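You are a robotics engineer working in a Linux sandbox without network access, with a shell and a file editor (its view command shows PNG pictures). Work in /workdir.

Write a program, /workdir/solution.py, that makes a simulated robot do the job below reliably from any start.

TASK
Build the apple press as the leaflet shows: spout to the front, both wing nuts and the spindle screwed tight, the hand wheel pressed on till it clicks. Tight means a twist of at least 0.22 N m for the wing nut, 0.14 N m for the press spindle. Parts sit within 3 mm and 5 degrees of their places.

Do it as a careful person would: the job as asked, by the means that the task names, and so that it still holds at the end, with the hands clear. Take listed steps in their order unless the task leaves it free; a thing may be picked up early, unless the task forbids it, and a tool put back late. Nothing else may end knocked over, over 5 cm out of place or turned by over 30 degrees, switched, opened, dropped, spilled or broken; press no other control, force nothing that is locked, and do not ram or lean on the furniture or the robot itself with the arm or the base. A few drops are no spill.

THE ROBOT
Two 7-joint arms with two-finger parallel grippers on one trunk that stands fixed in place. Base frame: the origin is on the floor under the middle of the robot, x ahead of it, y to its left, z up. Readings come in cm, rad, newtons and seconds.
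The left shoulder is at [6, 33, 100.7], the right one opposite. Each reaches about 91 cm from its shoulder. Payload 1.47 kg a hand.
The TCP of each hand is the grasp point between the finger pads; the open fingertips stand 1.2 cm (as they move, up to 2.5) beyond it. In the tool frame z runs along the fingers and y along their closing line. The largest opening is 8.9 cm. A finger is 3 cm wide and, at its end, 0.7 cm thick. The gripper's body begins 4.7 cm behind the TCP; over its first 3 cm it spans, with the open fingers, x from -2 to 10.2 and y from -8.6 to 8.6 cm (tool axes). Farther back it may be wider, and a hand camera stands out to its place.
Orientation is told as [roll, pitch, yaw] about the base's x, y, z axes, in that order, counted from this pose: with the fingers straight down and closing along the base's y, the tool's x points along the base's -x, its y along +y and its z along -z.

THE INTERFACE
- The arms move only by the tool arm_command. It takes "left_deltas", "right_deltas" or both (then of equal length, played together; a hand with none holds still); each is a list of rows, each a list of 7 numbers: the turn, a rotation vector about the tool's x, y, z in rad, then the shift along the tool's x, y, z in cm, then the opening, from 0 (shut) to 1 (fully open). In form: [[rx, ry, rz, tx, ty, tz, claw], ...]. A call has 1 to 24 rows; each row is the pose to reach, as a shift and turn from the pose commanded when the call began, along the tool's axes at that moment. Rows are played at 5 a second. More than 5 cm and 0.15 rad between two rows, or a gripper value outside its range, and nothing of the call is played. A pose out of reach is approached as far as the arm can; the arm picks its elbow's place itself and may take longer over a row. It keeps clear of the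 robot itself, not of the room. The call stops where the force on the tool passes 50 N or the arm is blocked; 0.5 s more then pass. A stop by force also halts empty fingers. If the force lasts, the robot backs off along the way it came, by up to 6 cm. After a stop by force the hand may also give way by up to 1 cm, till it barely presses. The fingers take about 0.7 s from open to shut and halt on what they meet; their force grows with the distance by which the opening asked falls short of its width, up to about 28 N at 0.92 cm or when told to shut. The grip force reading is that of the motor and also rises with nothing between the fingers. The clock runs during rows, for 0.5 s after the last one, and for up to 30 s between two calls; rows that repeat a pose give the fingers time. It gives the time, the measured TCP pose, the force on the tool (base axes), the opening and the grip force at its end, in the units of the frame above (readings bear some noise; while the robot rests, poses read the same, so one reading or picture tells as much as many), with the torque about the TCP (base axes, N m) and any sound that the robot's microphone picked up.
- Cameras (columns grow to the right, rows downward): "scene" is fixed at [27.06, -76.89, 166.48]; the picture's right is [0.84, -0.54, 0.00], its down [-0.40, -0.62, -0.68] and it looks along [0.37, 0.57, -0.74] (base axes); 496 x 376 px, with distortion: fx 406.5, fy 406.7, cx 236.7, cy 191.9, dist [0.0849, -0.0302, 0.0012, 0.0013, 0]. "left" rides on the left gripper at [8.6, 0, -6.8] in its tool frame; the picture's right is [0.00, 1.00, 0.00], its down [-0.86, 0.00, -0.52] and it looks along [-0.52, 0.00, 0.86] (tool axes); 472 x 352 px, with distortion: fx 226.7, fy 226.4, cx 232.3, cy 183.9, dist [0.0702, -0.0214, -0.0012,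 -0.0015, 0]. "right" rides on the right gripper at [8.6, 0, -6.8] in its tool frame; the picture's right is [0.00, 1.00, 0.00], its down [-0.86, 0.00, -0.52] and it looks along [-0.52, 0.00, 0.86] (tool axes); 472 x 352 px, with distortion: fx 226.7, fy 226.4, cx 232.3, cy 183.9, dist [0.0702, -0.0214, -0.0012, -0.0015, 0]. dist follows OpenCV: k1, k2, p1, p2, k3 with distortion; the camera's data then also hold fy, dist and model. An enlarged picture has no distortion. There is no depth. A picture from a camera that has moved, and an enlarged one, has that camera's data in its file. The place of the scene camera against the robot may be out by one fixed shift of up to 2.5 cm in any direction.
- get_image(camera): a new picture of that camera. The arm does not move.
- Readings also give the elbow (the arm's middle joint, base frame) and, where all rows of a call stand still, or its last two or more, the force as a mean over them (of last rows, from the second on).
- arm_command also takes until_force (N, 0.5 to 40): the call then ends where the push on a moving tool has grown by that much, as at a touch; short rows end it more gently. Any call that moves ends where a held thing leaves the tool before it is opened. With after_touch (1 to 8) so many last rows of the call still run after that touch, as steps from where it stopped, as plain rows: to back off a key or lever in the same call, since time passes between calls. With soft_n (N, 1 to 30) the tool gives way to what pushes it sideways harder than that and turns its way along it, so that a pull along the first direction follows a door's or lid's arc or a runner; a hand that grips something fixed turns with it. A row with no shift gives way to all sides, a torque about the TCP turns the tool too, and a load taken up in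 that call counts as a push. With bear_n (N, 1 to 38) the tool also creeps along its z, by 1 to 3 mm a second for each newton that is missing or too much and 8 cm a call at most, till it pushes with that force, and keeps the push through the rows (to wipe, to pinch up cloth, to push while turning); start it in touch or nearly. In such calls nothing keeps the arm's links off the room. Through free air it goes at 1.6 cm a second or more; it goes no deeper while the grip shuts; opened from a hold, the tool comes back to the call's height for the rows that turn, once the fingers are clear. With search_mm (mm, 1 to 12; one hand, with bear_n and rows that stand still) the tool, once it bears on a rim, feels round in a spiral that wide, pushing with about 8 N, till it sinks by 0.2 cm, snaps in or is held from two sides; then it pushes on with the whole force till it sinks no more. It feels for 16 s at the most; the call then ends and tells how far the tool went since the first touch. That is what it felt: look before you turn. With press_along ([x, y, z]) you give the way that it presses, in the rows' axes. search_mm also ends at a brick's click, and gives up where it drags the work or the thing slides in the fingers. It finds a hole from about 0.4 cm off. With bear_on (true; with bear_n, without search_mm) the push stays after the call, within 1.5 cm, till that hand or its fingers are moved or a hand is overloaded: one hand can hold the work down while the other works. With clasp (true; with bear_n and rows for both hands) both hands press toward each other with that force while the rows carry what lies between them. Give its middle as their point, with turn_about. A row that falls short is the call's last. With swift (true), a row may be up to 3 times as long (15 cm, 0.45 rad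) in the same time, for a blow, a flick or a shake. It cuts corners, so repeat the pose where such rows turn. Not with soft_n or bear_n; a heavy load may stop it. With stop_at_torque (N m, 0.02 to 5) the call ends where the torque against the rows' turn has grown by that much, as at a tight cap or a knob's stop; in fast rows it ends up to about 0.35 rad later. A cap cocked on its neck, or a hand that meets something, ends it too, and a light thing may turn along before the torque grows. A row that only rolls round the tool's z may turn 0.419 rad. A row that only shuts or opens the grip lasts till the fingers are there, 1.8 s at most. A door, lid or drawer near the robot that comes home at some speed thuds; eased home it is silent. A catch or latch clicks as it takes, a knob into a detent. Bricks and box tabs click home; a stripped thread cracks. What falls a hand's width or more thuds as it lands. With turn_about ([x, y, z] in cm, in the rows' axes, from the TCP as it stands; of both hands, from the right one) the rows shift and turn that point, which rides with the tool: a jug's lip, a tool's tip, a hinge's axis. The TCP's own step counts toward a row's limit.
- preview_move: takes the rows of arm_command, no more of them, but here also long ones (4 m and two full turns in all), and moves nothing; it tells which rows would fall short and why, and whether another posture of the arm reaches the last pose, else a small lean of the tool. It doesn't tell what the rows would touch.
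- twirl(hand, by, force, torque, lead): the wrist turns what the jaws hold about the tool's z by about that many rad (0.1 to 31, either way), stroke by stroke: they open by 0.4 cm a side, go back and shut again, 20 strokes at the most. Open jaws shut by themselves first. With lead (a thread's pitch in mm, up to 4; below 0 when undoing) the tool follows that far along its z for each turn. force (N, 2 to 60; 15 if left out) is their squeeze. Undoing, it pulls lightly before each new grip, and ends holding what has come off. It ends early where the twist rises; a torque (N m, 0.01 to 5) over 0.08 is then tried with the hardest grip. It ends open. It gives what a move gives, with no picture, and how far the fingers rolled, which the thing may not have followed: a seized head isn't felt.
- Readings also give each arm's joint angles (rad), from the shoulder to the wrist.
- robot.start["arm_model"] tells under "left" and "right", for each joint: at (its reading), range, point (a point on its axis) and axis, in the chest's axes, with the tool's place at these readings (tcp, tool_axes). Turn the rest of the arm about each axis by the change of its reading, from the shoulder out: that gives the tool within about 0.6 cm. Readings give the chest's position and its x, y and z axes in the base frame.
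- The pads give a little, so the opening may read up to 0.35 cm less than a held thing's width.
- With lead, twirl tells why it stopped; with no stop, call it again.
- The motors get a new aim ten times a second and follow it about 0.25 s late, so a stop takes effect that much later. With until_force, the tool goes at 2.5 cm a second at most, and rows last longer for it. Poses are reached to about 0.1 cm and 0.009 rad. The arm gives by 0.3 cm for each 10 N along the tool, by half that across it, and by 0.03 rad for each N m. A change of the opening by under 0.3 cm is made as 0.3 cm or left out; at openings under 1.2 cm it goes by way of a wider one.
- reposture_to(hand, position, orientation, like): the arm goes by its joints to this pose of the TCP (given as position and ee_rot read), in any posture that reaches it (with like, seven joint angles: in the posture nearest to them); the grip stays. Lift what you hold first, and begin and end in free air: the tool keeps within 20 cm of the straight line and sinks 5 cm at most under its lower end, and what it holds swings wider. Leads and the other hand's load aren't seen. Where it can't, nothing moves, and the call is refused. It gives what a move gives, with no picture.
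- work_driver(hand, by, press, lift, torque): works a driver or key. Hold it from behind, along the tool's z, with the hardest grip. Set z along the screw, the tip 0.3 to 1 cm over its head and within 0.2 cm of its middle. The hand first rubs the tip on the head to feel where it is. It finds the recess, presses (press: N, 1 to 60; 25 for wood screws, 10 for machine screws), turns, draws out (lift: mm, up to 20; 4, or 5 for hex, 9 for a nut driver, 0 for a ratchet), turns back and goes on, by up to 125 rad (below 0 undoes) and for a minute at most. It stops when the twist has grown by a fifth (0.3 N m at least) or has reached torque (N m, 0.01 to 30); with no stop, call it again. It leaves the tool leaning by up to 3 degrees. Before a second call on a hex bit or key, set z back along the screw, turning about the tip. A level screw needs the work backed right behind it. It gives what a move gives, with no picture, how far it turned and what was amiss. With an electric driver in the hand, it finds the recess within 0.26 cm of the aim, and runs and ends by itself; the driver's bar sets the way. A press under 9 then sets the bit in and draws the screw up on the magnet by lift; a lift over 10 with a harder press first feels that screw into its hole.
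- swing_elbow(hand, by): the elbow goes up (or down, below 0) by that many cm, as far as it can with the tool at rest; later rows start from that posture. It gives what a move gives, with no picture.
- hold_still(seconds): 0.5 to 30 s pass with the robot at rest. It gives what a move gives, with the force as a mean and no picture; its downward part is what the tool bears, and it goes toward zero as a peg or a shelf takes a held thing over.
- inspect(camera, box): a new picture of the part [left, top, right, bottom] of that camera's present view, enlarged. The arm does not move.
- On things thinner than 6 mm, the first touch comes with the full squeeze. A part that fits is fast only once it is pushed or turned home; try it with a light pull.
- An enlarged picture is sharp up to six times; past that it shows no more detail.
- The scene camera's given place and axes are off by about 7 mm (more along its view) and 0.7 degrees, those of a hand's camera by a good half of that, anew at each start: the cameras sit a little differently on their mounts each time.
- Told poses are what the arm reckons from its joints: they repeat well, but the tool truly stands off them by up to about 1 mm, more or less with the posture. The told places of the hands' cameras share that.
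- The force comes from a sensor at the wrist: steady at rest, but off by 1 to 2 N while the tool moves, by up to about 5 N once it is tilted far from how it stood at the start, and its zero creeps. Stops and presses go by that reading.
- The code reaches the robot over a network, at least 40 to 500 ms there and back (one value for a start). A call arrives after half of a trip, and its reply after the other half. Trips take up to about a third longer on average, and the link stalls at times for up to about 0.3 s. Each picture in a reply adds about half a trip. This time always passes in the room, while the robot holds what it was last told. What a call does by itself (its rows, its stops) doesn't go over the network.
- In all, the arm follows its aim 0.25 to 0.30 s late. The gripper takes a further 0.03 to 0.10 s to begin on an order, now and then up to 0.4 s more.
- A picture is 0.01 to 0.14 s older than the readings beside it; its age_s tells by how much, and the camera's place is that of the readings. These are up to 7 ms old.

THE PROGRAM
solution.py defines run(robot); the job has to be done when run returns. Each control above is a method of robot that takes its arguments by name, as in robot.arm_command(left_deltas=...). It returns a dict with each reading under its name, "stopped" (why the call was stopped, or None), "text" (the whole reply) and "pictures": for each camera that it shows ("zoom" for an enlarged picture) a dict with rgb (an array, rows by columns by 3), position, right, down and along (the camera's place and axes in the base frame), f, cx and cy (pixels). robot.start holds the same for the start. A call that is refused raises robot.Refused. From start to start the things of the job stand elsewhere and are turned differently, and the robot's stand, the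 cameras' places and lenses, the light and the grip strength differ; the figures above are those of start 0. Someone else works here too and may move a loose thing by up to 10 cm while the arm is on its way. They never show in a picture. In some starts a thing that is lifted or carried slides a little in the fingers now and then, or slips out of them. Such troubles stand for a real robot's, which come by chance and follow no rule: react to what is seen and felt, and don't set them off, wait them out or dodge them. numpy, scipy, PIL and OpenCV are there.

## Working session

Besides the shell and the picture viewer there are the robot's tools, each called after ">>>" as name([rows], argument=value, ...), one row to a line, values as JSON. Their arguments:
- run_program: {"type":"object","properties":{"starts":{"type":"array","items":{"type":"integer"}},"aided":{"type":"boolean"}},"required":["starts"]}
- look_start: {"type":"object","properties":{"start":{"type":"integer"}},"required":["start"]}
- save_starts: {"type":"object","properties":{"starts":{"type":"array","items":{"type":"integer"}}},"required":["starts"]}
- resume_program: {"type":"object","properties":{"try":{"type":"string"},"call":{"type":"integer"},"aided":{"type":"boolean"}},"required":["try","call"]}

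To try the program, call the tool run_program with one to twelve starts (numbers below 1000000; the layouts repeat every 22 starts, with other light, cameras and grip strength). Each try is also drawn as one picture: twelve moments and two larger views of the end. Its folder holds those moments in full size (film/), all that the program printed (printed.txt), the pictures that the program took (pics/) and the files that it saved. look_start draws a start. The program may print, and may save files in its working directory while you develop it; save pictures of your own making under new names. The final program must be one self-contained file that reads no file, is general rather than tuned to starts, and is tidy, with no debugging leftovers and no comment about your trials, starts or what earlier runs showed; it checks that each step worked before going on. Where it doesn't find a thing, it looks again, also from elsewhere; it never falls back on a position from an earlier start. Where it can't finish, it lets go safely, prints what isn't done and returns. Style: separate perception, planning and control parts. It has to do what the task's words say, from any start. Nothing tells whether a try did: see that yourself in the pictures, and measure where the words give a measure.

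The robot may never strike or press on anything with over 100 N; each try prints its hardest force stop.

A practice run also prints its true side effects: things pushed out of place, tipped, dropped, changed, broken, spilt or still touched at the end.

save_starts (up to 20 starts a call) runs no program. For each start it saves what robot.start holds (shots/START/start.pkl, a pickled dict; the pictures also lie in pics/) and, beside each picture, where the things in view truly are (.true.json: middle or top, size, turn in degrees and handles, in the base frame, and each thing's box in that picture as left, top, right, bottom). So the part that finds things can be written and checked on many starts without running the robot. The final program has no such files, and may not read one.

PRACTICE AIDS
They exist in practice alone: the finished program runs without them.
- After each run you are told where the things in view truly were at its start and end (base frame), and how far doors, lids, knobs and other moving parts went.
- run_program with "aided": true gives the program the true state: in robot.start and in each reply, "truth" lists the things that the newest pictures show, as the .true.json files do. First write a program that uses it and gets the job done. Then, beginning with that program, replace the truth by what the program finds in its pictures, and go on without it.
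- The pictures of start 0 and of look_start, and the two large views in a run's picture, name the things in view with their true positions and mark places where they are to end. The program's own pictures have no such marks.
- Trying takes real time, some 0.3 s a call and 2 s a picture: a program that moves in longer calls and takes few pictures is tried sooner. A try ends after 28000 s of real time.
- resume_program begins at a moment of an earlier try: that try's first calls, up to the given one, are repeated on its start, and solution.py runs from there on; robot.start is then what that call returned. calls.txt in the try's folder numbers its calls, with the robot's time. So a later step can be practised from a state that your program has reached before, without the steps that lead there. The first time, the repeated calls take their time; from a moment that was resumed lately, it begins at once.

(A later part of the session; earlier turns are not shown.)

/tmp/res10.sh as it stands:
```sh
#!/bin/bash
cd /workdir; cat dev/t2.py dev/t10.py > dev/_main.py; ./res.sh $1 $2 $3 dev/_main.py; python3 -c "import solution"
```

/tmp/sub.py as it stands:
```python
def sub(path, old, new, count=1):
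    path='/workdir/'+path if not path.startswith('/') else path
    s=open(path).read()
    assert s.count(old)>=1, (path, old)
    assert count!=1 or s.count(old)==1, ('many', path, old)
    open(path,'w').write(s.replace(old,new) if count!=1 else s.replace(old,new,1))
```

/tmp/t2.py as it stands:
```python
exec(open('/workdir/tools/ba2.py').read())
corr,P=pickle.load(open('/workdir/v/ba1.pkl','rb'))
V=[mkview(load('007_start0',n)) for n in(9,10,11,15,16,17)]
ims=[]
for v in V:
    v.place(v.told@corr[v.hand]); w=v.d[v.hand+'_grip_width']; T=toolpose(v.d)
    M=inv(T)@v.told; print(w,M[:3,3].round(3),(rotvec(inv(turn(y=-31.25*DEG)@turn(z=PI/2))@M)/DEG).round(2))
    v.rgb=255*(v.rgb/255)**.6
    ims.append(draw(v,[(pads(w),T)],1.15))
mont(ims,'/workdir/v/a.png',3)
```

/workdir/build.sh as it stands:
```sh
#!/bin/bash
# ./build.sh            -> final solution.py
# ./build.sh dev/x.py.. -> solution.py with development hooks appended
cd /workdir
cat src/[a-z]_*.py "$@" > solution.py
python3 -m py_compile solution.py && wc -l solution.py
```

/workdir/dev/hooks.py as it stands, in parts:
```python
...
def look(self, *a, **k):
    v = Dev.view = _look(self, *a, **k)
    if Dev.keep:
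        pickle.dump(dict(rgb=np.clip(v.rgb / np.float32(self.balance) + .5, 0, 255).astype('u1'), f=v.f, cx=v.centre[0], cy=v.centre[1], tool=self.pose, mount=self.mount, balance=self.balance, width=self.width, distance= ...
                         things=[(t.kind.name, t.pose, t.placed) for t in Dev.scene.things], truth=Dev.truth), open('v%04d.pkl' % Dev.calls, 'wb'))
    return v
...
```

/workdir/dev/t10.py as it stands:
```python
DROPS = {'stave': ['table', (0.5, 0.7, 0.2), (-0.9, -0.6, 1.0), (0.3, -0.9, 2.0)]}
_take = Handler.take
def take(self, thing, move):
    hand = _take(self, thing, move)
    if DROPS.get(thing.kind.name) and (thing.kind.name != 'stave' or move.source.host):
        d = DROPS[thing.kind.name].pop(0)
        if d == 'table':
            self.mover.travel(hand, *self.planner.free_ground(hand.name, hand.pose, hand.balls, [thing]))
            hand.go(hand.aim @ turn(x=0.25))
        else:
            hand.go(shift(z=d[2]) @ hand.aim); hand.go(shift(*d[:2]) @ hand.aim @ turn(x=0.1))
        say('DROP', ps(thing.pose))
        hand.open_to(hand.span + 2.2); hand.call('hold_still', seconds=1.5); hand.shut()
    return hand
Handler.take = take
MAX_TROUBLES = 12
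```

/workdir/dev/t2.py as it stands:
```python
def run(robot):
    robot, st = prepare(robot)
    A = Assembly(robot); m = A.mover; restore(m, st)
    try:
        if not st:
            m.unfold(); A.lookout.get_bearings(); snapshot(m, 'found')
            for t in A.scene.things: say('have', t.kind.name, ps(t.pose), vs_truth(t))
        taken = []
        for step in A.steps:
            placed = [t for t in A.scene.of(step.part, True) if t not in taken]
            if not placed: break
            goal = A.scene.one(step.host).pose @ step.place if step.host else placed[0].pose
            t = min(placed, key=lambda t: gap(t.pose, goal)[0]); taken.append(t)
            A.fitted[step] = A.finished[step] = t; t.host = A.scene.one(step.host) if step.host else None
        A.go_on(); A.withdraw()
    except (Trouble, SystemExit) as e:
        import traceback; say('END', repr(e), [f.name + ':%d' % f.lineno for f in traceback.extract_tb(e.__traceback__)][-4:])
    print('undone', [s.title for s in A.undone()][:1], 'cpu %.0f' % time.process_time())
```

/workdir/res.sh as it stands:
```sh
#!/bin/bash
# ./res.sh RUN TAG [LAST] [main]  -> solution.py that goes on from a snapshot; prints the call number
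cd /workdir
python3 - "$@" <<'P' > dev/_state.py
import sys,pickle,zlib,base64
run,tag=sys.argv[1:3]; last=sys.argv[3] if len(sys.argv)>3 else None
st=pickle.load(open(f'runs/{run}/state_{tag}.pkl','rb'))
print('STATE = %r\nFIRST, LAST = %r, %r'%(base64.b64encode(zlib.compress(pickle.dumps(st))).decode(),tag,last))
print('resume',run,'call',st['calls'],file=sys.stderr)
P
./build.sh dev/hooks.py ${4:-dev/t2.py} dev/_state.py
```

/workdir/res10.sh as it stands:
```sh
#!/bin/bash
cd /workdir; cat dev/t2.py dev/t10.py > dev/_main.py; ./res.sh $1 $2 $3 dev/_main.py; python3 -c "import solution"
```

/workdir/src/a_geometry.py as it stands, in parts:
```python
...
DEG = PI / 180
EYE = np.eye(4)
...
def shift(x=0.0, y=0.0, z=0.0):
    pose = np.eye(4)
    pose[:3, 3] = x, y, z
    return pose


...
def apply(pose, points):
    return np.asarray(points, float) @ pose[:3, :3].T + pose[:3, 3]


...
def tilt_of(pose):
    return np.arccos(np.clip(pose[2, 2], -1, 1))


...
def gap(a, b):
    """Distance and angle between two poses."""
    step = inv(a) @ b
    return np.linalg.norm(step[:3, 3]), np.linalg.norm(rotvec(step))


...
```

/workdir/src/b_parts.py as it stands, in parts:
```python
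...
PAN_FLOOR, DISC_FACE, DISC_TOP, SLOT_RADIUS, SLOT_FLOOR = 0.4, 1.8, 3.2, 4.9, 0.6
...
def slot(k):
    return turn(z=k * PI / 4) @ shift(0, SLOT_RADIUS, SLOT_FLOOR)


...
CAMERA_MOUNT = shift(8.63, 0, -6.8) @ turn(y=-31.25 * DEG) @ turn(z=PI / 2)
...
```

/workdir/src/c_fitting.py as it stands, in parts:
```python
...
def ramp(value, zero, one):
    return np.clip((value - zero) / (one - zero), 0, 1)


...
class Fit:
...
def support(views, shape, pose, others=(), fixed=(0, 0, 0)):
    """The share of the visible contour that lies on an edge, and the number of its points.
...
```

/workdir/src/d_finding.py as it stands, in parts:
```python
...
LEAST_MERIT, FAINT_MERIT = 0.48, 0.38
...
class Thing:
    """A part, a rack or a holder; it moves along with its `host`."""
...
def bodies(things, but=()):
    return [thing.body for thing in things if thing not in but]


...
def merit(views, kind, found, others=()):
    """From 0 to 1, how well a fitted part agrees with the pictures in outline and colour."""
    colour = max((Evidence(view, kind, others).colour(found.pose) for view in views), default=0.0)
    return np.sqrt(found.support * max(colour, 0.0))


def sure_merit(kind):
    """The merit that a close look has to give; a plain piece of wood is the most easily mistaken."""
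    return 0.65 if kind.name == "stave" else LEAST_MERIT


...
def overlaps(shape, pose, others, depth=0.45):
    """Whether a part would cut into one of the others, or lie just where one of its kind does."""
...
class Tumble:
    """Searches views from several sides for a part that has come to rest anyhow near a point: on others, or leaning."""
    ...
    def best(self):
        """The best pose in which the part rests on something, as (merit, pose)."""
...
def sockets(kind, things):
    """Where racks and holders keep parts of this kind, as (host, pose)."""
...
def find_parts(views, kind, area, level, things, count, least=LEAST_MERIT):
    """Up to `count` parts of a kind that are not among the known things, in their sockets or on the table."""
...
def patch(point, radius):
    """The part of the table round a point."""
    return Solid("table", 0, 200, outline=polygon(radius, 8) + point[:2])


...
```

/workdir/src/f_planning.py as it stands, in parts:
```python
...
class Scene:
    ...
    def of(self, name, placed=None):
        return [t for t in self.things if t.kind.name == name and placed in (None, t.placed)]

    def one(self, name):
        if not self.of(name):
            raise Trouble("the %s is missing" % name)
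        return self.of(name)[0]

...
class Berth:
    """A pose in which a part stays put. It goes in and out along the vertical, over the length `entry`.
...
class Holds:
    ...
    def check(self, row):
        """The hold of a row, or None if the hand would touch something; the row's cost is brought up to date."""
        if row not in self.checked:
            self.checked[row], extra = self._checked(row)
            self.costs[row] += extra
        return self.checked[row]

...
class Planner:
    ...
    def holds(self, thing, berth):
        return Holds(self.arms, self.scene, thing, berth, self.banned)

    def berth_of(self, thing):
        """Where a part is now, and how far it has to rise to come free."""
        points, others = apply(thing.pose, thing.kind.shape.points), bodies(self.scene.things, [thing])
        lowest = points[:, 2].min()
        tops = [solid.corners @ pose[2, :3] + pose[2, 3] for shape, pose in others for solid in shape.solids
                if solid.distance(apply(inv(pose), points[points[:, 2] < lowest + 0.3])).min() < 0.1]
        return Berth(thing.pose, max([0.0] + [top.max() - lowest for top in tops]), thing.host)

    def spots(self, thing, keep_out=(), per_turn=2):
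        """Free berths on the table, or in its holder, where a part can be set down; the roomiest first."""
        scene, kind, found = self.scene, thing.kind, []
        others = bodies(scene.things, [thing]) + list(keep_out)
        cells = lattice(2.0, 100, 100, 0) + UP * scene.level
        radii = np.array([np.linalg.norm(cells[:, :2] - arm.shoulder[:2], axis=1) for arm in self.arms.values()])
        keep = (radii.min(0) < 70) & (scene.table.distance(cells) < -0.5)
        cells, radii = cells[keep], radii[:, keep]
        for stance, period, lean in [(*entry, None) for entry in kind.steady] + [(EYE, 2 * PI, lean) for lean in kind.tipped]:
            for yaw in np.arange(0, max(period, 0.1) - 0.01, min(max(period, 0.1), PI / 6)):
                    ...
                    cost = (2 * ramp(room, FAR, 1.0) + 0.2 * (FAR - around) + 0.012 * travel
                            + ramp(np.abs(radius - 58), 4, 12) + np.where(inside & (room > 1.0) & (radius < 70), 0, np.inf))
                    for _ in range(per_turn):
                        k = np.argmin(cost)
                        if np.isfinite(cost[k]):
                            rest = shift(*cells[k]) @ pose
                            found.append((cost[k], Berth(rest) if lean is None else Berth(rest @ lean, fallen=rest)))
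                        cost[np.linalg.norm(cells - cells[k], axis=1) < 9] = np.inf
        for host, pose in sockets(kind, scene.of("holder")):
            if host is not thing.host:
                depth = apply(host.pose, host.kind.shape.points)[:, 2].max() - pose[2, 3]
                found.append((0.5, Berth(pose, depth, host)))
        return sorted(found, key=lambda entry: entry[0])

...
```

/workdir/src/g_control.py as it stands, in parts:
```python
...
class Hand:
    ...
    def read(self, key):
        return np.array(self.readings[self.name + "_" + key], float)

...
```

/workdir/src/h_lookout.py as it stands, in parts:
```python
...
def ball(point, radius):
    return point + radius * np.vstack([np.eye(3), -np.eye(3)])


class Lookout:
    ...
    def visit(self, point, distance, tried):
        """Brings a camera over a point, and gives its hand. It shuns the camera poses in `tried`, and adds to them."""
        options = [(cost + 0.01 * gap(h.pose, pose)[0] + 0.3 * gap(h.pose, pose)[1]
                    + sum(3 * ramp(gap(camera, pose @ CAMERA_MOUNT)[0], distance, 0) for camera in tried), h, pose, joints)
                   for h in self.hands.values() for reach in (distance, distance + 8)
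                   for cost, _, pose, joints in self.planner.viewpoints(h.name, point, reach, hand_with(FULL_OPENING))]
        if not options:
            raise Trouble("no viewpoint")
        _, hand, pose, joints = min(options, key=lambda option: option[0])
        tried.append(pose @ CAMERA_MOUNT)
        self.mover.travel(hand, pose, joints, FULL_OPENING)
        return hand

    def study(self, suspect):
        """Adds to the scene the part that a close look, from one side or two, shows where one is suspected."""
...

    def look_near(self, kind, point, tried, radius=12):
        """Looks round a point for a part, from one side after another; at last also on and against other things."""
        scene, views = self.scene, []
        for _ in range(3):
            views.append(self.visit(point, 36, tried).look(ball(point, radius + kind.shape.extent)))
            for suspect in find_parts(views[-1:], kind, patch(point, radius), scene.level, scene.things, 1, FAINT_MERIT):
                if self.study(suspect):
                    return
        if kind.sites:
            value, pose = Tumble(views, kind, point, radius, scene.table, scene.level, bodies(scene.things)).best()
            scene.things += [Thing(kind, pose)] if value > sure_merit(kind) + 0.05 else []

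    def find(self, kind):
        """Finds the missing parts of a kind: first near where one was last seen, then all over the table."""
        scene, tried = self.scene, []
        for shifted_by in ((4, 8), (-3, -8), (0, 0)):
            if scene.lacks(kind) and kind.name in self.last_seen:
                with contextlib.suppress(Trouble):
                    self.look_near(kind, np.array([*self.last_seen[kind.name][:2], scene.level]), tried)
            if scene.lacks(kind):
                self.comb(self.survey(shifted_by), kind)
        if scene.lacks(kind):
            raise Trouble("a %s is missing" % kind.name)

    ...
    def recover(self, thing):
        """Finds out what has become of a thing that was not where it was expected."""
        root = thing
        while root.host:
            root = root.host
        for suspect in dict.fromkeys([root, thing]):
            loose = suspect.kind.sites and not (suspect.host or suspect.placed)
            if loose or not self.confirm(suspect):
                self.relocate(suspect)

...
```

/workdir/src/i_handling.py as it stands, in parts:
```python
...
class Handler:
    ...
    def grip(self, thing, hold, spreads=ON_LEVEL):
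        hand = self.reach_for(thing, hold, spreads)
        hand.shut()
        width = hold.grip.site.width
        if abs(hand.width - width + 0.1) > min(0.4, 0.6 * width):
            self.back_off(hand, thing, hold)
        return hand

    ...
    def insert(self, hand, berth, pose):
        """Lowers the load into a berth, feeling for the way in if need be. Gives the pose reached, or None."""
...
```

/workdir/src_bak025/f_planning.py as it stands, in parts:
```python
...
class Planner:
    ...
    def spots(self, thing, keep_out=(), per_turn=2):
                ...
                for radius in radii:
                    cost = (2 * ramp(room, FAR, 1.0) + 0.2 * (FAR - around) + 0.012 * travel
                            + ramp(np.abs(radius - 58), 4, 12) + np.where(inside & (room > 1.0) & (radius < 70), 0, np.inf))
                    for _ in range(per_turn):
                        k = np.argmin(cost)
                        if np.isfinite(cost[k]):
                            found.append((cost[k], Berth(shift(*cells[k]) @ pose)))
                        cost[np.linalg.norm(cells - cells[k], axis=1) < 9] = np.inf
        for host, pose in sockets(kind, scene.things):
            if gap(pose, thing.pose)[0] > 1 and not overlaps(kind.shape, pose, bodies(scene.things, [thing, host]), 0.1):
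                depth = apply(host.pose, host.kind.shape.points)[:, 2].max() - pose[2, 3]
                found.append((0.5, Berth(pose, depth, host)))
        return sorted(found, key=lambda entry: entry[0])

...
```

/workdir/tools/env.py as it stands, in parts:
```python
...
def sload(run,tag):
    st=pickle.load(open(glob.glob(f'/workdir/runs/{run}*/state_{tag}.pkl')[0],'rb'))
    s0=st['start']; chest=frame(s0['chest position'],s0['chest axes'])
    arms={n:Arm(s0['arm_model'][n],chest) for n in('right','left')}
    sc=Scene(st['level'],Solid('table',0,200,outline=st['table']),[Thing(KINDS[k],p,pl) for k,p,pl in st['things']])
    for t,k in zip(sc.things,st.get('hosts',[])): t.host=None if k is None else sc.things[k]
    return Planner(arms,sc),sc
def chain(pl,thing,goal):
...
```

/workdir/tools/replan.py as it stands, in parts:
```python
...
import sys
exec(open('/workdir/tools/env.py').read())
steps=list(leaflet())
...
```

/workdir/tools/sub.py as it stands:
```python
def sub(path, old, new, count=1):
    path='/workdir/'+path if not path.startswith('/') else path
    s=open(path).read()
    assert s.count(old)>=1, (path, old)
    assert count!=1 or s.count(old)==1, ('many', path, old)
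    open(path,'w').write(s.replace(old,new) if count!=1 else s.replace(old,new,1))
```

View /workdir/runs/045_start31/film.png

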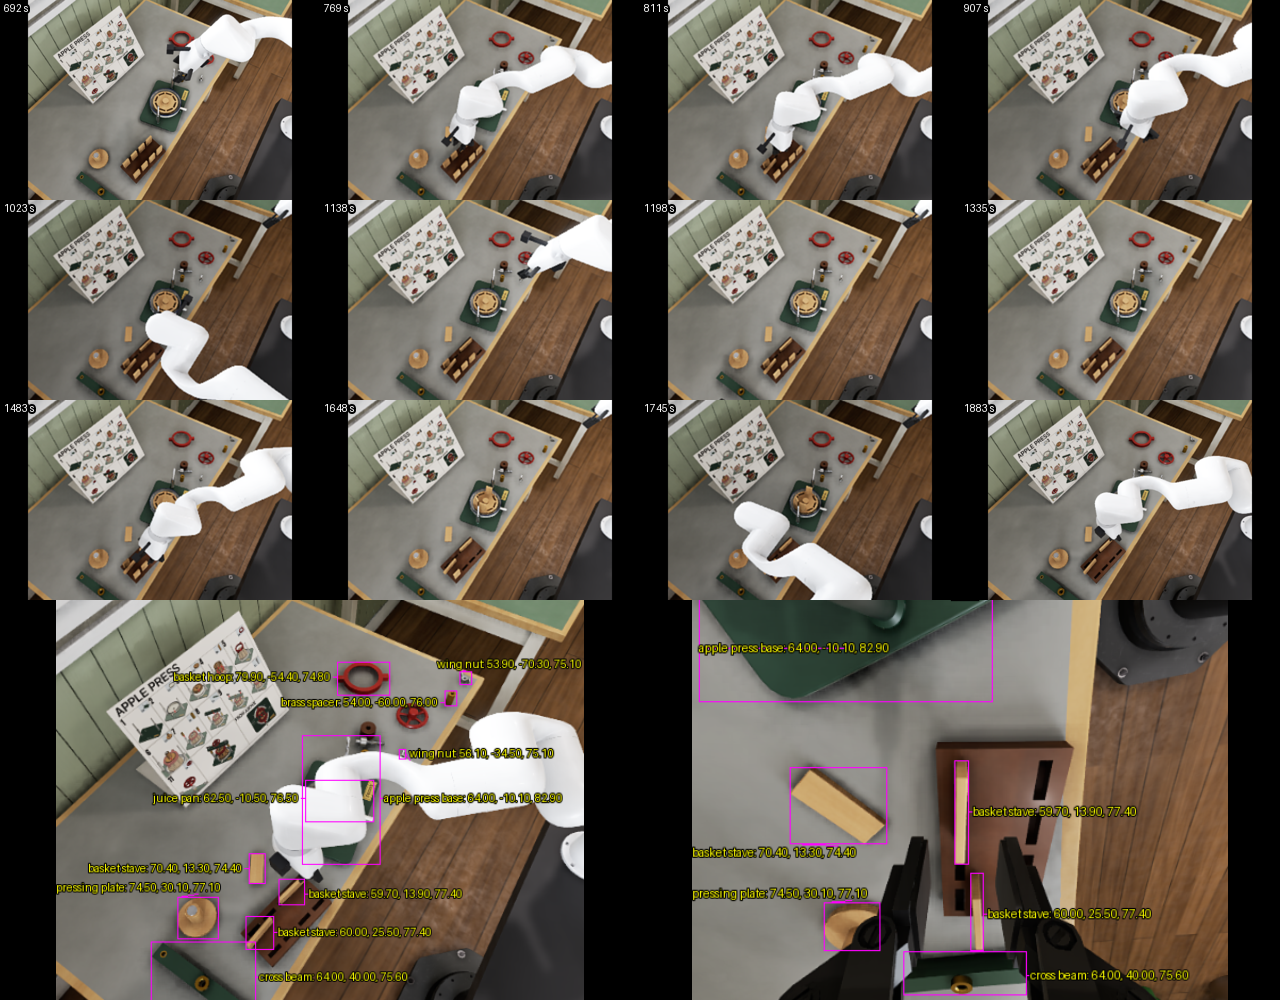

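```bash
cd /workdir && cat > /tmp/ed.py <<'EOF'
import re,sys
sys.path.insert(0,'/workdir/tools')
from sub import sub
D,H='src/d_finding.py','src/h_lookout.py'
s=open('/workdir/'+H).read()
a=s.index('    def look_near('); b=s.index('    def find(')
new='''    def look_near(self, kind, point, tried, radius=12):
        """Looks from three new sides for a part near a point; it may also lie on other things, or lean on them."""
        scene, others = self.scene, bodies(self.scene.things)
        views = [self.visit(point, 36, tried).look(ball(point, radius + kind.shape.extent)) for _ in range(3)]
        suspects = find_parts(views, kind, patch(point, radius), scene.level, scene.things, 1, FAINT_MERIT)
        rivals = [merit(views, kind, Fit(s.pose, *support(views, kind.shape, s.pose, others)), others) for s in suspects]
        value, pose = Tumble(views, kind, point, radius, scene.table, scene.level, others).best() if kind.sites else (0, EYE)
        plainly_askew = value > max(rivals + [sure_merit(kind)]) + 0.08
        if (plainly_askew or not any(self.study(suspect) for suspect in suspects)) and value > sure_merit(kind) + 0.08:
            scene.things.append(Thing(kind, pose))

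'''
open('/workdir/'+H,'w').write(s[:a]+new+s[b:])
sub(H,'''            loose = suspect.kind.sites and not (suspect.host or suspect.placed)
''','''            loose = suspect.kind.sites and not suspect.placed and suspect.host in [None] + self.scene.of("rack")
''')
sub('dev/t10.py',", (0.3, -0.9, 2.0)]","]")
EOF
python3 /tmp/ed.py; sed -n '/^def support/,/^def sweep/p' src/c_fitting.py; ./res10.sh 041_start31 basket_disc stave_8
```

```text
def support(views, shape, pose, others=(), fixed=(0, 0, 0)):
    """The share of the visible contour that lies on an edge, and the number of its points.

    Points that tell only of the direction `fixed` do not count.
    """
    hits, count, middle = 0.0, 0.0, apply(pose, shape.middle)
    for view in views:
        miss, strength, change = view.measure(shape, pose, 0.08, others, middle)
        tolerance, weights = max(0.06, view.pixel_size(middle)), 1 - (unit(change[:, :3]) @ fixed) ** 2
        hits += (weights * np.clip(2.5 * strength - 0.5, 0, 1) * np.exp(-(miss / tolerance) ** 4)).sum()
        count += weights.sum()
    return hits / max(count, 8), count


def sweep(view, shape, pose, offsets, step, others=(), limit=150):
2913 solution.pyresume 041_start31 call 271
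```

>>> resume_program(try="041_start31", call=271, aided=true)

```text
start 31: the program ran to its end; ended at 1147 s after 176 calls; force stops 0; side effects: none; picture: runs/046_start31/film.png
truly, at the start (base frame, cm): apple press base middle [74.2, -10.1, 82.9], turned -90.0 degrees; juice pan middle [76.7, 13.5, 75.2], turned -91.0 degrees; basket disc middle [82.8, -35.1, 75.6], turned -85.0 degrees; basket stave middle [55.4, 26.6, 78.3], turned -100.0 degrees; basket stave middle [54.6, 22.1, 78.3], turned -100.0 degrees; basket stave middle [53.8, 17.5, 78.3], turned -100.0 degrees; basket stave middle [53.0, 13.0, 78.3], turned -100.0 degrees; basket stave middle [61.7, 25.5, 78.3], turned -100.0 degrees; basket stave middle [60.9, 20.9, 78.3], turned -100.0 degrees; basket stave middle [60.1, 16.4, 78.3], turned -100.0 degrees; basket stave middle [59.3, 11.9, 78.3], turned -100.0 degrees; basket hoop middle [79.9, -54.4, 74.8], turned -55.0 degrees; pressing plate middle [74.5, 30.1, 77.1], turned -86.0 degrees; cross beam middle [52.6, -7.4, 75.6], turned -89.0 degrees; brass spacer middle [64.6, -28.3, 76.0], turned -168.0 degrees; brass spacer middle [59.8, -21.0, 76.0], turned 141.0 degrees
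truly, at the end (base frame, cm): apple press base middle [64.0, -10.1, 82.9], turned -78.0 degrees; juice pan middle [62.5, -10.5, 76.5], turned -77.0 degrees; basket disc middle [64.1, -10.2, 77.3], turned -78.0 degrees; basket stave middle [61.4, -14.2, 80.1], turned -33.0 degrees; basket stave middle [60.0, -7.5, 80.0], turned -122.0 degrees; basket stave middle [65.1, -15.0, 80.0], turned -168.0 degrees; basket stave middle [63.0, -5.4, 80.0], turned -167.0 degrees; basket stave middle [66.7, -6.1, 80.0], turned 147.0 degrees; basket stave middle [64.1, 19.9, 75.7], turned -98.0 degrees; basket stave middle [57.8, 14.8, 76.2], turned -13.0 degrees; basket stave middle [73.1, 21.3, 74.4], turned 109.0 degrees; basket hoop middle [79.9, -54.4, 74.8], turned -55.0 degrees; pressing plate middle [74.5, 30.1, 77.1], turned -86.0 degrees; cross beam middle [64.0, 40.0, 75.6], turned 0.0 degrees; brass spacer middle [64.6, -28.3, 76.0], turned -168.0 degrees; brass spacer middle [54.0, -60.0, 76.0], turned 95.0 degrees
stave 1: the stave slipped
stave 1: the stave slipped
stave 1: the stave slipped
stave 6: no way to move the stave
stave 6: no way to move the stave
stave 6: no way to move the stave
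stave 6: no way to move the stave
stave 6: no way to move the stave
stave 6: no way to move the stave
stave 6: no way to move the stave
stave 6: no way to move the stave
stave 6: no way to move the stave
undone ['stave 6'] cpu 272
```

```bash
cd /workdir && W=330 ./lg 046_start31 | grep "DROP\|tumble\|study\|TROUBLE\|routable" | cut -c1-330 | head -40; cd runs/046_start31; python3 - <<'EOF'
import cv2,glob,numpy as np
fs=sorted(glob.glob('o*askew*.jpg'))
ims=[cv2.resize(cv2.imread(f),(400,300)) for f in fs]
cv2.imwrite('/workdir/tmp/x.png',np.vstack([np.hstack(ims[k:k+3]) for k in range(0,len(ims),3)]))
EOF
```

```text
[271] routable stave c1.1 right w0.8 t22>22 [59.36 11.93 74.69] y-101.3 t0.0 -> [63.09 -5.33 76.38] y-167.4 t0.0 disc
[283] DROP [67.86 17.91 77.36] y-154.2 t13.0
[286] TROUBLE Lost('the stave slipped') ['shut:1996', 'open_to:1992', 'rows:1918', 'call:1912']
[296] tumble stave 0.90 [69.57 19.94 74.54] y109.5 t92.1 [73.104 21.192 74.403] [0.044 0.998 -0.036] [([73.1, 21.3, 74.4], 109.0, 90)]
[302] study stave True [69.49 20.01 74.49] y109.4 t90.0
[302] routable stave c1.0 right w0.8 t22>22 [60.17 16.45 74.69] y-101.8 t0.0 -> [63.09 -5.33 76.38] y-167.4 t0.0 disc
[315] DROP [60.02 17.17 77.57] y-97.4 t5.2
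[318] TROUBLE Lost('the stave slipped') ['shut:1996', 'open_to:1992', 'rows:1918', 'call:1912']
[327] tumble stave 0.96 [58.73 18.34 76.39] y166.8 t90.0 [57.876 14.692 76.396] [-0.035 -0.999 0.] [([57.8, 14.8, 76.2], -13.0, 90), ([73.1, 21.3, 74.4], 109.0, 90)]
[327] routable stave c1.0 right w0.8 t22>22 [60.97 21.02 74.69] y-101.0 t0.0 -> [63.09 -5.33 76.38] y-167.4 t0.0 disc
[337] DROP [59.4 20.4 78.46] y-97.8 t4.9
[340] TROUBLE Lost('the stave slipped') ['shut:1996', 'open_to:1992', 'rows:1918', 'call:1912']
[349] tumble stave 0.97 [60.64 20.26 77.26] y82.4 t111.1 [64.111 19.796 75.908] [-0.004 0.933 -0.359] [([64.1, 19.9, 75.7], -98.0, 111), ([57.8, 14.8, 76.2], -13.0, 90), ([73.1, 21.3, 74.4], 109.0, 90)]
[349] routable stave c1.1 right w0.8 t23>22 [53.03 13.06 74.69] y-100.6 t0.0 -> [63.09 -5.33 76.38] y-167.4 t0.0 disc
[367] routable stave c0.9 right w0.8 t22>22 [53.86 17.6 74.69] y-100.7 t0.0 -> [65.13 -15.04 76.38] y-167.7 t0.0 disc
[385] routable stave c1.3 left w0.8 t8>8 [61.76 25.55 74.69] y-99.9 t0.0 -> [66.75 -6.11 76.35] y147.2 t0.0 disc
[408] routable stave c1.1 left w0.8 t0>0 [54.67 22.1 74.69] y79.5 t0.0 -> [59.98 -7.52 76.3] y57.3 t0.0 disc
[429] routable stave c1.3 left w0.8 t8>8 [55.46 26.62 74.69] y-100.6 t0.0 -> [61.44 -14.3 76.28] y-32.6 t0.0 disc
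[447] TROUBLE Trouble('no way to move the stave') ['bring:2439', 'carry:2432', 'g:2836', 'routable:1583']
[447] TROUBLE Trouble('no way to move the stave') ['bring:2439', 'carry:2432', 'g:2836', 'routable:1583']
[447] TROUBLE Trouble('no way to move the stave') ['bring:2439', 'carry:2432', 'g:2836', 'routable:1583']
[447] TROUBLE Trouble('no way to move the stave') ['bring:2439', 'carry:2432', 'g:2836', 'routable:1583']
[447] TROUBLE Trouble('no way to move the stave') ['bring:2439', 'carry:2432', 'g:2836', 'routable:1583']
[447] TROUBLE Trouble('no way to move the stave') ['bring:2439', 'carry:2432', 'g:2836', 'routable:1583']
[447] TROUBLE Trouble('no way to move the stave') ['bring:2439', 'carry:2432', 'g:2836', 'routable:1583']
[447] TROUBLE Trouble('no way to move the stave') ['bring:2439', 'carry:2432', 'g:2836', 'routable:1583']
[447] TROUBLE Trouble('no way to move the stave') ['bring:2439', 'carry:2432', 'g:2836', 'routable:1583']
[447] TROUBLE Trouble('no way to move the stave') ['bring:2439', 'carry:2432', 'g:2836', 'routable:1583']
```

View /workdir/tmp/x.png

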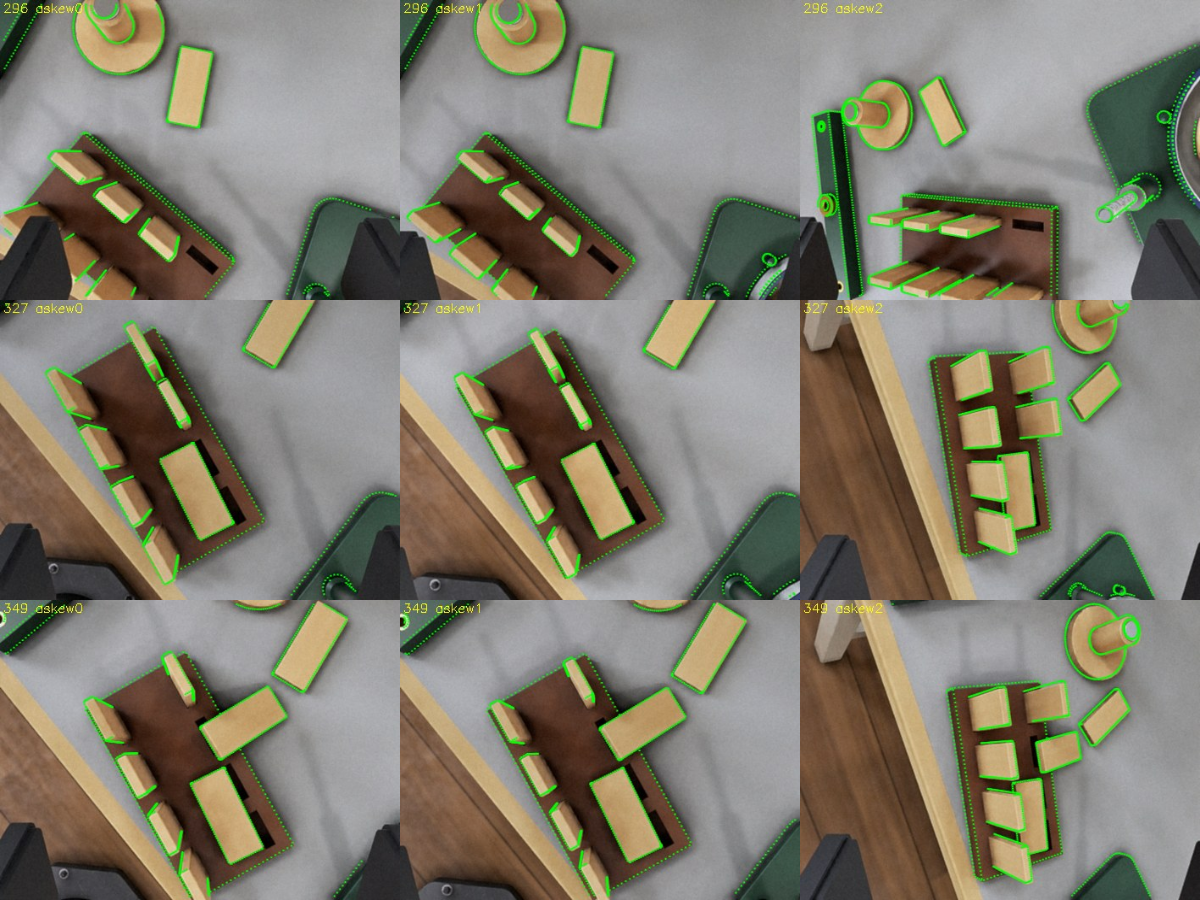

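```bash
cd /workdir && sed -n '/def routable/,/def ban/p' src/f_planning.py && cat > /tmp/d.py <<'EOF'
exec(open('/workdir/tools/env.py').read())
pl,sc=sload('046_start31','stave_5')
disc=sc.one('disc'); goal=Berth(disc.pose@slot(7),DISC_FACE-SLOT_FLOOR,disc)
for t in sc.of('stave',False):
    b=pl.berth_of(t); src=pl.holds(t,b); tg=pl.holds(t,goal)
    print(t.middle,b.entry,len(src.costs),len(tg.costs))
    ok=[(src.costs[r],r) for r in range(len(src.costs)) if src.check(r)]
    print(' free',len(ok), sorted({(src.checked[r].hand,round(src.checked[r].grip.site.width,1),round(180-tilt_of(src.checked[r].grip.tool)/DEG)) for c,r in ok}))
    ok=[(tg.costs[r],r) for r in range(len(tg.costs)) if tg.check(r)]
    print(' goal',len(ok), sorted({(tg.checked[r].hand,round(tg.checked[r].grip.site.width,1),round(180-tilt_of(tg.checked[r].grip.tool)/DEG)) for c,r in ok}))
    chain(pl,t,goal)
EOF
python3 /tmp/d.py
```

```text
    def routable(self, thing, plan):
        """The move that `plan` gives, planned anew till the loaded hand has a route for it, a roomy one if possible."""
        banned = len(self.banned)
        for roomy in (True, False):
            for _ in range(12):
                if (move := plan()) is None:
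                    break
                if (hold := self.obstructed(thing, move, roomy)) is None:
                    return move
                self.ban(hold)
            del self.banned[banned:]
        raise Trouble("no way to move the " + thing.kind.name)

    def obstructed(self, thing, move, roomy):
        """None if the loaded hand has a route for a move, else the hold that is to blame."""
        arm, grip, holds = self.arms[move.take.hand], move.take.grip, (move.take, move.leave)
        balls = hand_with(grip.site.width, (thing.kind.shape, inv(grip.tool)))
        poses = [shift(z=berth.entry + HOVER) @ hold.tool for hold, berth in zip(holds, (move.source, move.target))]
        ends = [(pose, arm.solve(pose, hold.joints)[0][0], balls) for hold, pose in zip(holds, poses)]
        with contextlib.suppress(Trouble):
            self.route(move.take.hand, *ends, [thing], roomy)
            return None
        obstacles, floor = bodies(self.scene.things, [thing]), self.scene.level + LOOSE_HEIGHT
        headroom = [max([pose[2, 3] for _, pose, _ in self.exits(arm, end, balls, obstacles, floor, ROOMY)], default=0)
                    for end in ends]
        return holds[np.argmin(headroom)]

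    def ban(self, hold):
[73.027 21.251 74.491] 0.0 684 904
 free 76 [('left', 3.2, 37), ('left', 3.2, 38), ('left', 3.2, 45), ('left', 3.2, 52), ('left', 3.2, 60), ('left', 3.2, 67), ('left', 3.2, 68), ('left', 3.2, 75), ('left', 3.2, 82), ('left', 3.2, 90), ('right', 3.2, 37), ('right', 3.2, 38), ('right', 3.2, 45), ('right', 3.2, 52)]
 goal 92 [('right', 0.8, 0), ('right', 0.8, 8), ('right', 0.8, 15), ('right', 0.8, 22)]
  NONE 6.1s
[57.876 14.692 76.396] 0.0 1328 904
 free 190 [('left', 3.2, 30), ('left', 3.2, 37), ('left', 3.2, 38), ('left', 3.2, 45), ('left', 3.2, 52), ('left', 3.2, 60), ('left', 3.2, 67), ('left', 3.2, 68), ('left', 3.2, 75), ('left', 3.2, 82), ('left', 3.2, 90), ('right', 3.2, 30), ('right', 3.2, 37), ('right', 3.2, 38), ('right', 3.2, 45), ('right', 3.2, 52), ('right', 3.2, 60), ('right', 3.2, 67), ('right', 3.2, 68), ('right', 3.2, 75), ('right', 3.2, 82), ('right', 3.2, 90)]
 goal 92 [('right', 0.8, 0), ('right', 0.8, 8), ('right', 0.8, 15), ('right', 0.8, 22)]
  NONE 8.0s
[64.111 19.796 75.908] 0.0 544 904
 free 202 [('left', 3.2, 30), ('left', 3.2, 37), ('left', 3.2, 38), ('left', 3.2, 45), ('left', 3.2, 52), ('left', 3.2, 60), ('left', 3.2, 67), ('left', 3.2, 68), ('left', 3.2, 75), ('left', 3.2, 82), ('left', 3.2, 90), ('right', 3.2, 8), ('right', 3.2, 15), ('right', 3.2, 22), ('right', 3.2, 30), ('right', 3.2, 37), ('right', 3.2, 38), ('right', 3.2, 45)]
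 goal 92 [('right', 0.8, 0), ('right', 0.8, 8), ('right', 0.8, 15), ('right', 0.8, 22)]
  NONE 8.8s
```

```bash
cd /workdir && cat > /tmp/ed.py <<'EOF'
import re,sys
sys.path.insert(0,'/workdir/tools')
from sub import sub
F,H='src/f_planning.py','src/h_lookout.py'
sub(F,'''        for host, pose in sockets(kind, scene.of("holder")):
            if host is not thing.host:
                depth = apply(host.pose, host.kind.shape.points)[:, 2].max() - pose[2, 3]
                found.append((0.5, Berth(pose, depth, host)))
''','''        for host, pose in sockets(kind, scene.things):
            depth = apply(host.pose, host.kind.shape.points)[:, 2].max() - pose[2, 3]
            if host is not thing.host and not overlaps(kind.shape, shift(z=depth) @ pose, others, 0.1):
                found.append((0.5, Berth(pose, depth, host)))
''')
sub(F,'or in its holder, where','or in its rack or holder, where')
sub(H,'''It shuns the camera poses in `tried`, and adds to them."""''','''It shuns the lines of sight in `tried`, and adds to them."""
        def sight_line(tool):
            return (tool @ CAMERA_MOUNT)[:3, 2]
''')
sub(H,'sum(3 * ramp(gap(camera, pose @ CAMERA_MOUNT)[0], distance, 0) for camera in tried)','sum(4 * ramp(np.linalg.norm(old - sight_line(pose)), 0.7, 0) for old in tried)')
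sub(H,'tried.append(pose @ CAMERA_MOUNT)','tried.append(sight_line(pose))')
EOF
python3 /tmp/ed.py; python3 /tmp/d.py | grep -v "free\|goal"
```

```text
[73.027 21.251 74.491] 0.0 684 904
  c10.9 right w3.2 t45>45 [53.9 17.6 74.7] tilt 0 False 8.3s
  c1.1 right w0.8 t0>0 [ 68.2 -12.8  76.3] tilt 0 True 0.6s
[57.876 14.692 76.396] 0.0 1328 904
  NONE 3.7s
[64.111 19.796 75.908] 0.0 544 904
  NONE 3.0s
```

```bash
cd /workdir && ./res.sh 046_start31 stave_5 stave_8; python3 -c "import solution"
```

```text
2900 solution.pyresume 046_start31 call 447
```

>>> resume_program(try="046_start31", call=447, aided=true)

```text
start 31: the program ran to its end; ended at 1429 s after 80 calls; force stops 0; side effects: none; picture: runs/047_start31/film.png
truly, at the start (base frame, cm): apple press base middle [74.2, -10.1, 82.9], turned -90.0 degrees; juice pan middle [76.7, 13.5, 75.2], turned -91.0 degrees; basket disc middle [82.8, -35.1, 75.6], turned -85.0 degrees; basket stave middle [55.4, 26.6, 78.3], turned -100.0 degrees; basket stave middle [54.6, 22.1, 78.3], turned -100.0 degrees; basket stave middle [53.8, 17.5, 78.3], turned -100.0 degrees; basket stave middle [53.0, 13.0, 78.3], turned -100.0 degrees; basket stave middle [61.7, 25.5, 78.3], turned -100.0 degrees; basket stave middle [60.9, 20.9, 78.3], turned -100.0 degrees; basket stave middle [60.1, 16.4, 78.3], turned -100.0 degrees; basket stave middle [59.3, 11.9, 78.3], turned -100.0 degrees; basket hoop middle [79.9, -54.4, 74.8], turned -55.0 degrees; pressing plate middle [74.5, 30.1, 77.1], turned -86.0 degrees; cross beam middle [52.6, -7.4, 75.6], turned -89.0 degrees; brass spacer middle [64.6, -28.3, 76.0], turned -168.0 degrees; brass spacer middle [59.8, -21.0, 76.0], turned 141.0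 degrees
truly, at the end (base frame, cm): apple press base middle [64.0, -10.1, 82.9], turned -78.0 degrees; juice pan middle [62.5, -10.5, 76.5], turned -77.0 degrees; basket disc middle [64.1, -10.2, 77.3], turned -78.0 degrees; basket stave middle [61.4, -14.3, 80.0], turned -33.0 degrees; basket stave middle [54.1, 22.8, 78.5], turned -102.0 degrees; basket stave middle [65.1, -15.0, 80.0], turned -167.0 degrees; basket stave middle [63.1, -5.4, 80.0], turned -168.0 degrees; basket stave middle [65.3, -8.5, 79.1], turned 148.0 degrees; basket stave middle [57.9, 20.9, 77.3], turned -101.0 degrees; basket stave middle [64.8, 22.0, 74.4], turned 172.0 degrees; basket stave middle [68.2, -12.9, 80.0], turned -123.0 degrees; basket hoop middle [79.9, -54.4, 74.8], turned -55.0 degrees; pressing plate middle [74.5, 30.1, 77.1], turned -86.0 degrees; cross beam middle [64.0, 40.0, 75.6], turned 0.0 degrees; brass spacer middle [64.6, -28.3, 76.0], turned -168.0 degrees; wing nut middle [56.1, -34.5, 75.1], turned -68.0 degrees
stave 6: the stave stands otherwise than was planned for
stave 6: the stave slipped
stave 6: the stave stands otherwise than was planned for
stave 6: the stave stands otherwise than was planned for
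stave 7: no way to move the stave
stave 7: no way to move the stave
undone ['stave 7'] cpu 96
```

```bash
cd /workdir && W=260 ./lg 047_start31 | cut -c1-260 | head -70
```

```text
[447] ===== stave 6 cpu 1
[447] routable stave c12.4 right w3.2 t30>60 [58.73 18.34 76.39] y166.8 t90.0 -> [53.88 17.55 74.69] y-100.1 t0.0 rack
[454] refit stave sup 0.64 n124 [0.147 -0.046 0.] [-0. -0. 6.24] err [0.13 0.87 0.2] yaw -0.9 (true tilt 90)
[454] TROUBLE Trouble('the stave stands otherwise than was planned for') ['carry:2436', 'take:2368', 'grip:2360', 'reach_for:2346']
[454] ===== stave 6 cpu 15
[454] routable stave c12.4 right w3.2 t30>60 [58.88 18.3 76.39] y-6.9 t90.0 -> [53.88 17.55 74.69] y79.9 t0.0 rack
[458] refit stave sup 0.71 n120 [-0.009 -0.204 0.] [0. 0. 0.21] err [0.13 0.67 0.2] yaw -0.7 (true tilt 90)
[463] grasp stave sup 0.84 n114 tool-frame [0.674 0.036 -0.264] [-0.14 0.06 -0.16] w 3.19 err [0.01 -0.05 0.04] yaw 0.5 (true tilt 90)
[465] {} -> heard: thud | stopped in row 22 (right hand): the held thing left the tool; the commanded pose is now the measured one
[465] NOT ARRIVED right [51.44 16.5 94.91] y-22.3 t128.7 [-0.372 1.564 2.319] [-6.46 -7.59 5.98] q0 [0.398 0.515 0.284 1.58 0.339 0.705 2.08] q [1.103 0.553 -0.068 1.559 -1.026 1.005 1.951] ik (array([[1.217, 0.559, -0.156, 1.558, -1.151, 1.023, 1.925]]), arra
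[465] TROUBLE Lost('the stave slipped') ['pass_through:1934', 'follow:1924', 'rows:1918', 'call:1912']
[475] tumble stave 0.80 [53.87 21.51 78.7] y-100.7 t109.3 [57.336 20.81 77.459] [0.039 -0.943 -0.33] [([54.0, 22.2, 78.3], -100.0, 13), ([65.3, -8.5, 79.1], 149.0, 69), ([57.9, 20.7, 77.3], -100.0, 71), ([64.8, 22.0, 74.4], 172.0, 90), ([73.4, 21.3, 74.4], 103
[475] look_near stave lacks 0
[475] ===== stave 6 cpu 44
[475] routable stave c8.7 right w3.2 t54>15 [67.58 19.33 74.56] y-97.6 t68.9 -> [59.38 11.91 74.69] y79.9 t0.0 rack
[483] refit stave sup 0.22 n120 [-0.509 0.429 0.] [-0. -0. 3.37] err [-1.22 -1.98 1.51] yaw -86.2 (true tilt 90)
[483] TROUBLE Trouble('the stave stands otherwise than was planned for') ['carry:2436', 'take:2368', 'grip:2360', 'reach_for:2346']
[483] ===== stave 6 cpu 56
[483] routable stave c10.9 right w3.2 t45>45 [76.56 22.5 74.49] y109.4 t90.0 -> [53.88 17.55 74.69] y-100.1 t0.0 rack
[487] refit stave sup 0.92 n120 [0.493 -0.385 0.] [-0. 0. -6.01] err [0.01 -0.06 0.09] yaw 0.4 (true tilt 90)
[487] TROUBLE Trouble('the stave stands otherwise than was planned for') ['carry:2436', 'take:2368', 'grip:2360', 'reach_for:2346']
[487] ===== stave 6 cpu 68
[487] routable stave c10.9 right w3.2 t45>45 [77.06 22.11 74.49] y103.4 t90.0 -> [53.88 17.55 74.69] y-100.1 t0.0 rack
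[491] refit stave sup 0.86 n120 [0.046 0.029 0.] [0. 0. -0.] err [0.05 -0.03 0.09] yaw 0.4 (true tilt 90)
[496] grasp stave sup 0.96 n91 tool-frame [-0.037 -0.009 0.005] [0.01 -0.09 -0.1] w 3.19 err [0.01 -0.1 0.08] yaw -0.6 (true tilt 90)
[501] grasp stave sup 0.95 n90 tool-frame [-0.023 0.009 0.005] [-0.02 -0.07 0.09] w 3.19 err [0.15 -0.06 0.16] yaw 0.0 (true tilt 180)
[502] refit rack sup 0.87 n180 [0.066 -0.108 0.005] [0. 0. 0.03] 
[504] {'until_force': 5.0} -> stopped in row 21 (right hand): TOUCH
[504] lower stave proud -0.00 [0.048 0.054 -0.002] [0.02 -0.12 -0.03] [0.1 -0.1 0.7] [-0.01 -0.04 0.02] err [0.19 -0.1 0.04] yaw -0.1 (true tilt 180)
[507] refit stave sup 0.79 n93 [-0.091 0.013 0.] [-0. 0. 0.] err [0.05 -0.04 0.05] yaw -0.0 (true tilt 180)
[507] routable stave c1.1 right w0.8 t0>0 [53.85 17.46 74.7] y80.0 t0.0 -> [68.21 -12.8 76.27] y57.4 t0.0 disc
[512] refit stave sup 0.98 n100 [-0.062 0.009 0.] [-0. 0. 0.18] err [-0.01 -0.04 0.05] yaw 0.2 (true tilt 180)
[517] grasp stave sup 0.77 n86 tool-frame [-0.017 -0.008 0.] [0.03 -0.06 -0.37] w 0.81 err [0.09 -0. 0.06] yaw 0.5 (true tilt 180)
[521] grasp stave sup 0.92 n82 tool-frame [-0.007 -0.002 0.] [0.02 -0.05 0.09] w 0.81 err [-0.02 -0.06 0.05] yaw 0.4 (true tilt 180)
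[522] refit disc sup 0.73 n230 [0.012 -0.165 0.036] [0. 0. 0.08] err [-0.01 -0.12 0.] yaw -0.5 
[524] {'until_force': 5.0} -> stopped in row 20 (right hand): TOUCH
[524] lower stave proud 0.09 [0.021 -0.062 0.091] [-0.13 0. -0.12] [-0.2 0.3 1.] [-0.06 -0.02 0.02] err [0.05 -0.11 0.04] yaw 0.4 (true tilt 180)
[527] refit stave sup 0.88 n105 [-0.01 -0.063 0.] [-0. -0. -0.18] err [0.02 -0.12 0.05] yaw 0.3 (true tilt 180)
[527] fit_part misfit [-0.01 -0.063 0.] [-0. 0. -0.18]
[527] SNAPSHOT stave_6
[527] ===== stave 7 cpu 85
[527] TROUBLE Trouble('no way to move the stave') ['bring:2442', 'carry:2435', 'g:2839', 'routable:1583']
[527] ===== stave 7 cpu 89
[527] TROUBLE Trouble('no way to move the stave') ['bring:2442', 'carry:2435', 'g:2839', 'routable:1583']
[527] ===== stave 7 cpu 92
[527] TROUBLE Trouble('no way to move the stave') ['bring:2442', 'carry:2435', 'g:2839', 'routable:1583']
[527] END SystemExit() ['run:2895', 'go_on:2698', 'attempt:2683', 'work_on:2858']
```

```bash
cd /workdir && sed -i "s/\['table', (0.5/[(0.5/" dev/t10.py && head -1 dev/t10.py && ./res10.sh 041_start31 basket_disc stave_8
```

```text
DROPS = {'stave': [(0.5, 0.7, 0.2), (-0.9, -0.6, 1.0)]}
2916 solution.pyresume 041_start31 call 271
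```

>>> resume_program(try="041_start31", call=271, aided=true)

```text
start 31: the program ran to its end; ended at 1463 s after 266 calls; force stops 0; side effects: none; picture: runs/048_start31/film.png
truly, at the start (base frame, cm): apple press base middle [74.2, -10.1, 82.9], turned -90.0 degrees; juice pan middle [76.7, 13.5, 75.2], turned -91.0 degrees; basket disc middle [82.8, -35.1, 75.6], turned -85.0 degrees; basket stave middle [55.4, 26.6, 78.3], turned -100.0 degrees; basket stave middle [54.6, 22.1, 78.3], turned -100.0 degrees; basket stave middle [53.8, 17.5, 78.3], turned -100.0 degrees; basket stave middle [53.0, 13.0, 78.3], turned -100.0 degrees; basket stave middle [61.7, 25.5, 78.3], turned -100.0 degrees; basket stave middle [60.9, 20.9, 78.3], turned -100.0 degrees; basket stave middle [60.1, 16.4, 78.3], turned -100.0 degrees; basket stave middle [59.3, 11.9, 78.3], turned -100.0 degrees; basket hoop middle [79.9, -54.4, 74.8], turned -55.0 degrees; pressing plate middle [74.5, 30.1, 77.1], turned -86.0 degrees; cross beam middle [52.6, -7.4, 75.6], turned -89.0 degrees; brass spacer middle [64.6, -28.3, 76.0], turned -168.0 degrees; brass spacer middle [59.8, -21.0, 76.0], turned 141.0 degrees
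truly, at the end (base frame, cm): apple press base middle [64.0, -10.1, 82.9], turned -78.0 degrees; juice pan middle [62.5, -10.5, 76.5], turned -77.0 degrees; basket disc middle [64.1, -10.2, 77.3], turned -78.0 degrees; basket stave middle [61.4, -14.4, 80.0], turned -33.0 degrees; basket stave middle [60.0, -7.6, 80.0], turned -123.0 degrees; basket stave middle [65.2, -15.0, 80.0], turned -168.0 degrees; basket stave middle [63.0, -5.4, 80.0], turned -168.0 degrees; basket stave middle [66.7, -6.1, 80.0], turned -32.0 degrees; basket stave middle [68.2, -12.9, 80.0], turned -122.0 degrees; basket stave middle [57.0, 19.2, 76.2], turned 18.0 degrees; basket stave middle [68.8, -9.2, 80.0], turned 102.0 degrees; basket hoop middle [79.9, -54.4, 74.8], turned -55.0 degrees; pressing plate middle [74.5, 30.1, 77.1], turned -86.0 degrees; cross beam middle [64.0, 40.0, 75.6], turned 0.0 degrees; brass spacer middle [64.6, -28.3, 76.0], turned -168.0 degrees; brass spacer middle [54.0, -60.0, 76.0], turned 95.0 degrees
stave 1: the stave slipped
stave 1: the stave slipped
stave 7: the rack did not take the stave
stave 8: the stave slipped
stave 8: no way to move the stave
stave 8: no way to move the stave
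stave 8: no way to move the stave
stave 8: no way to move the stave
stave 8: no way to move the stave
stave 8: no way to move the stave
stave 8: no way to move the stave
stave 8: no way to move the stave
undone ['stave 8'] cpu 135
```

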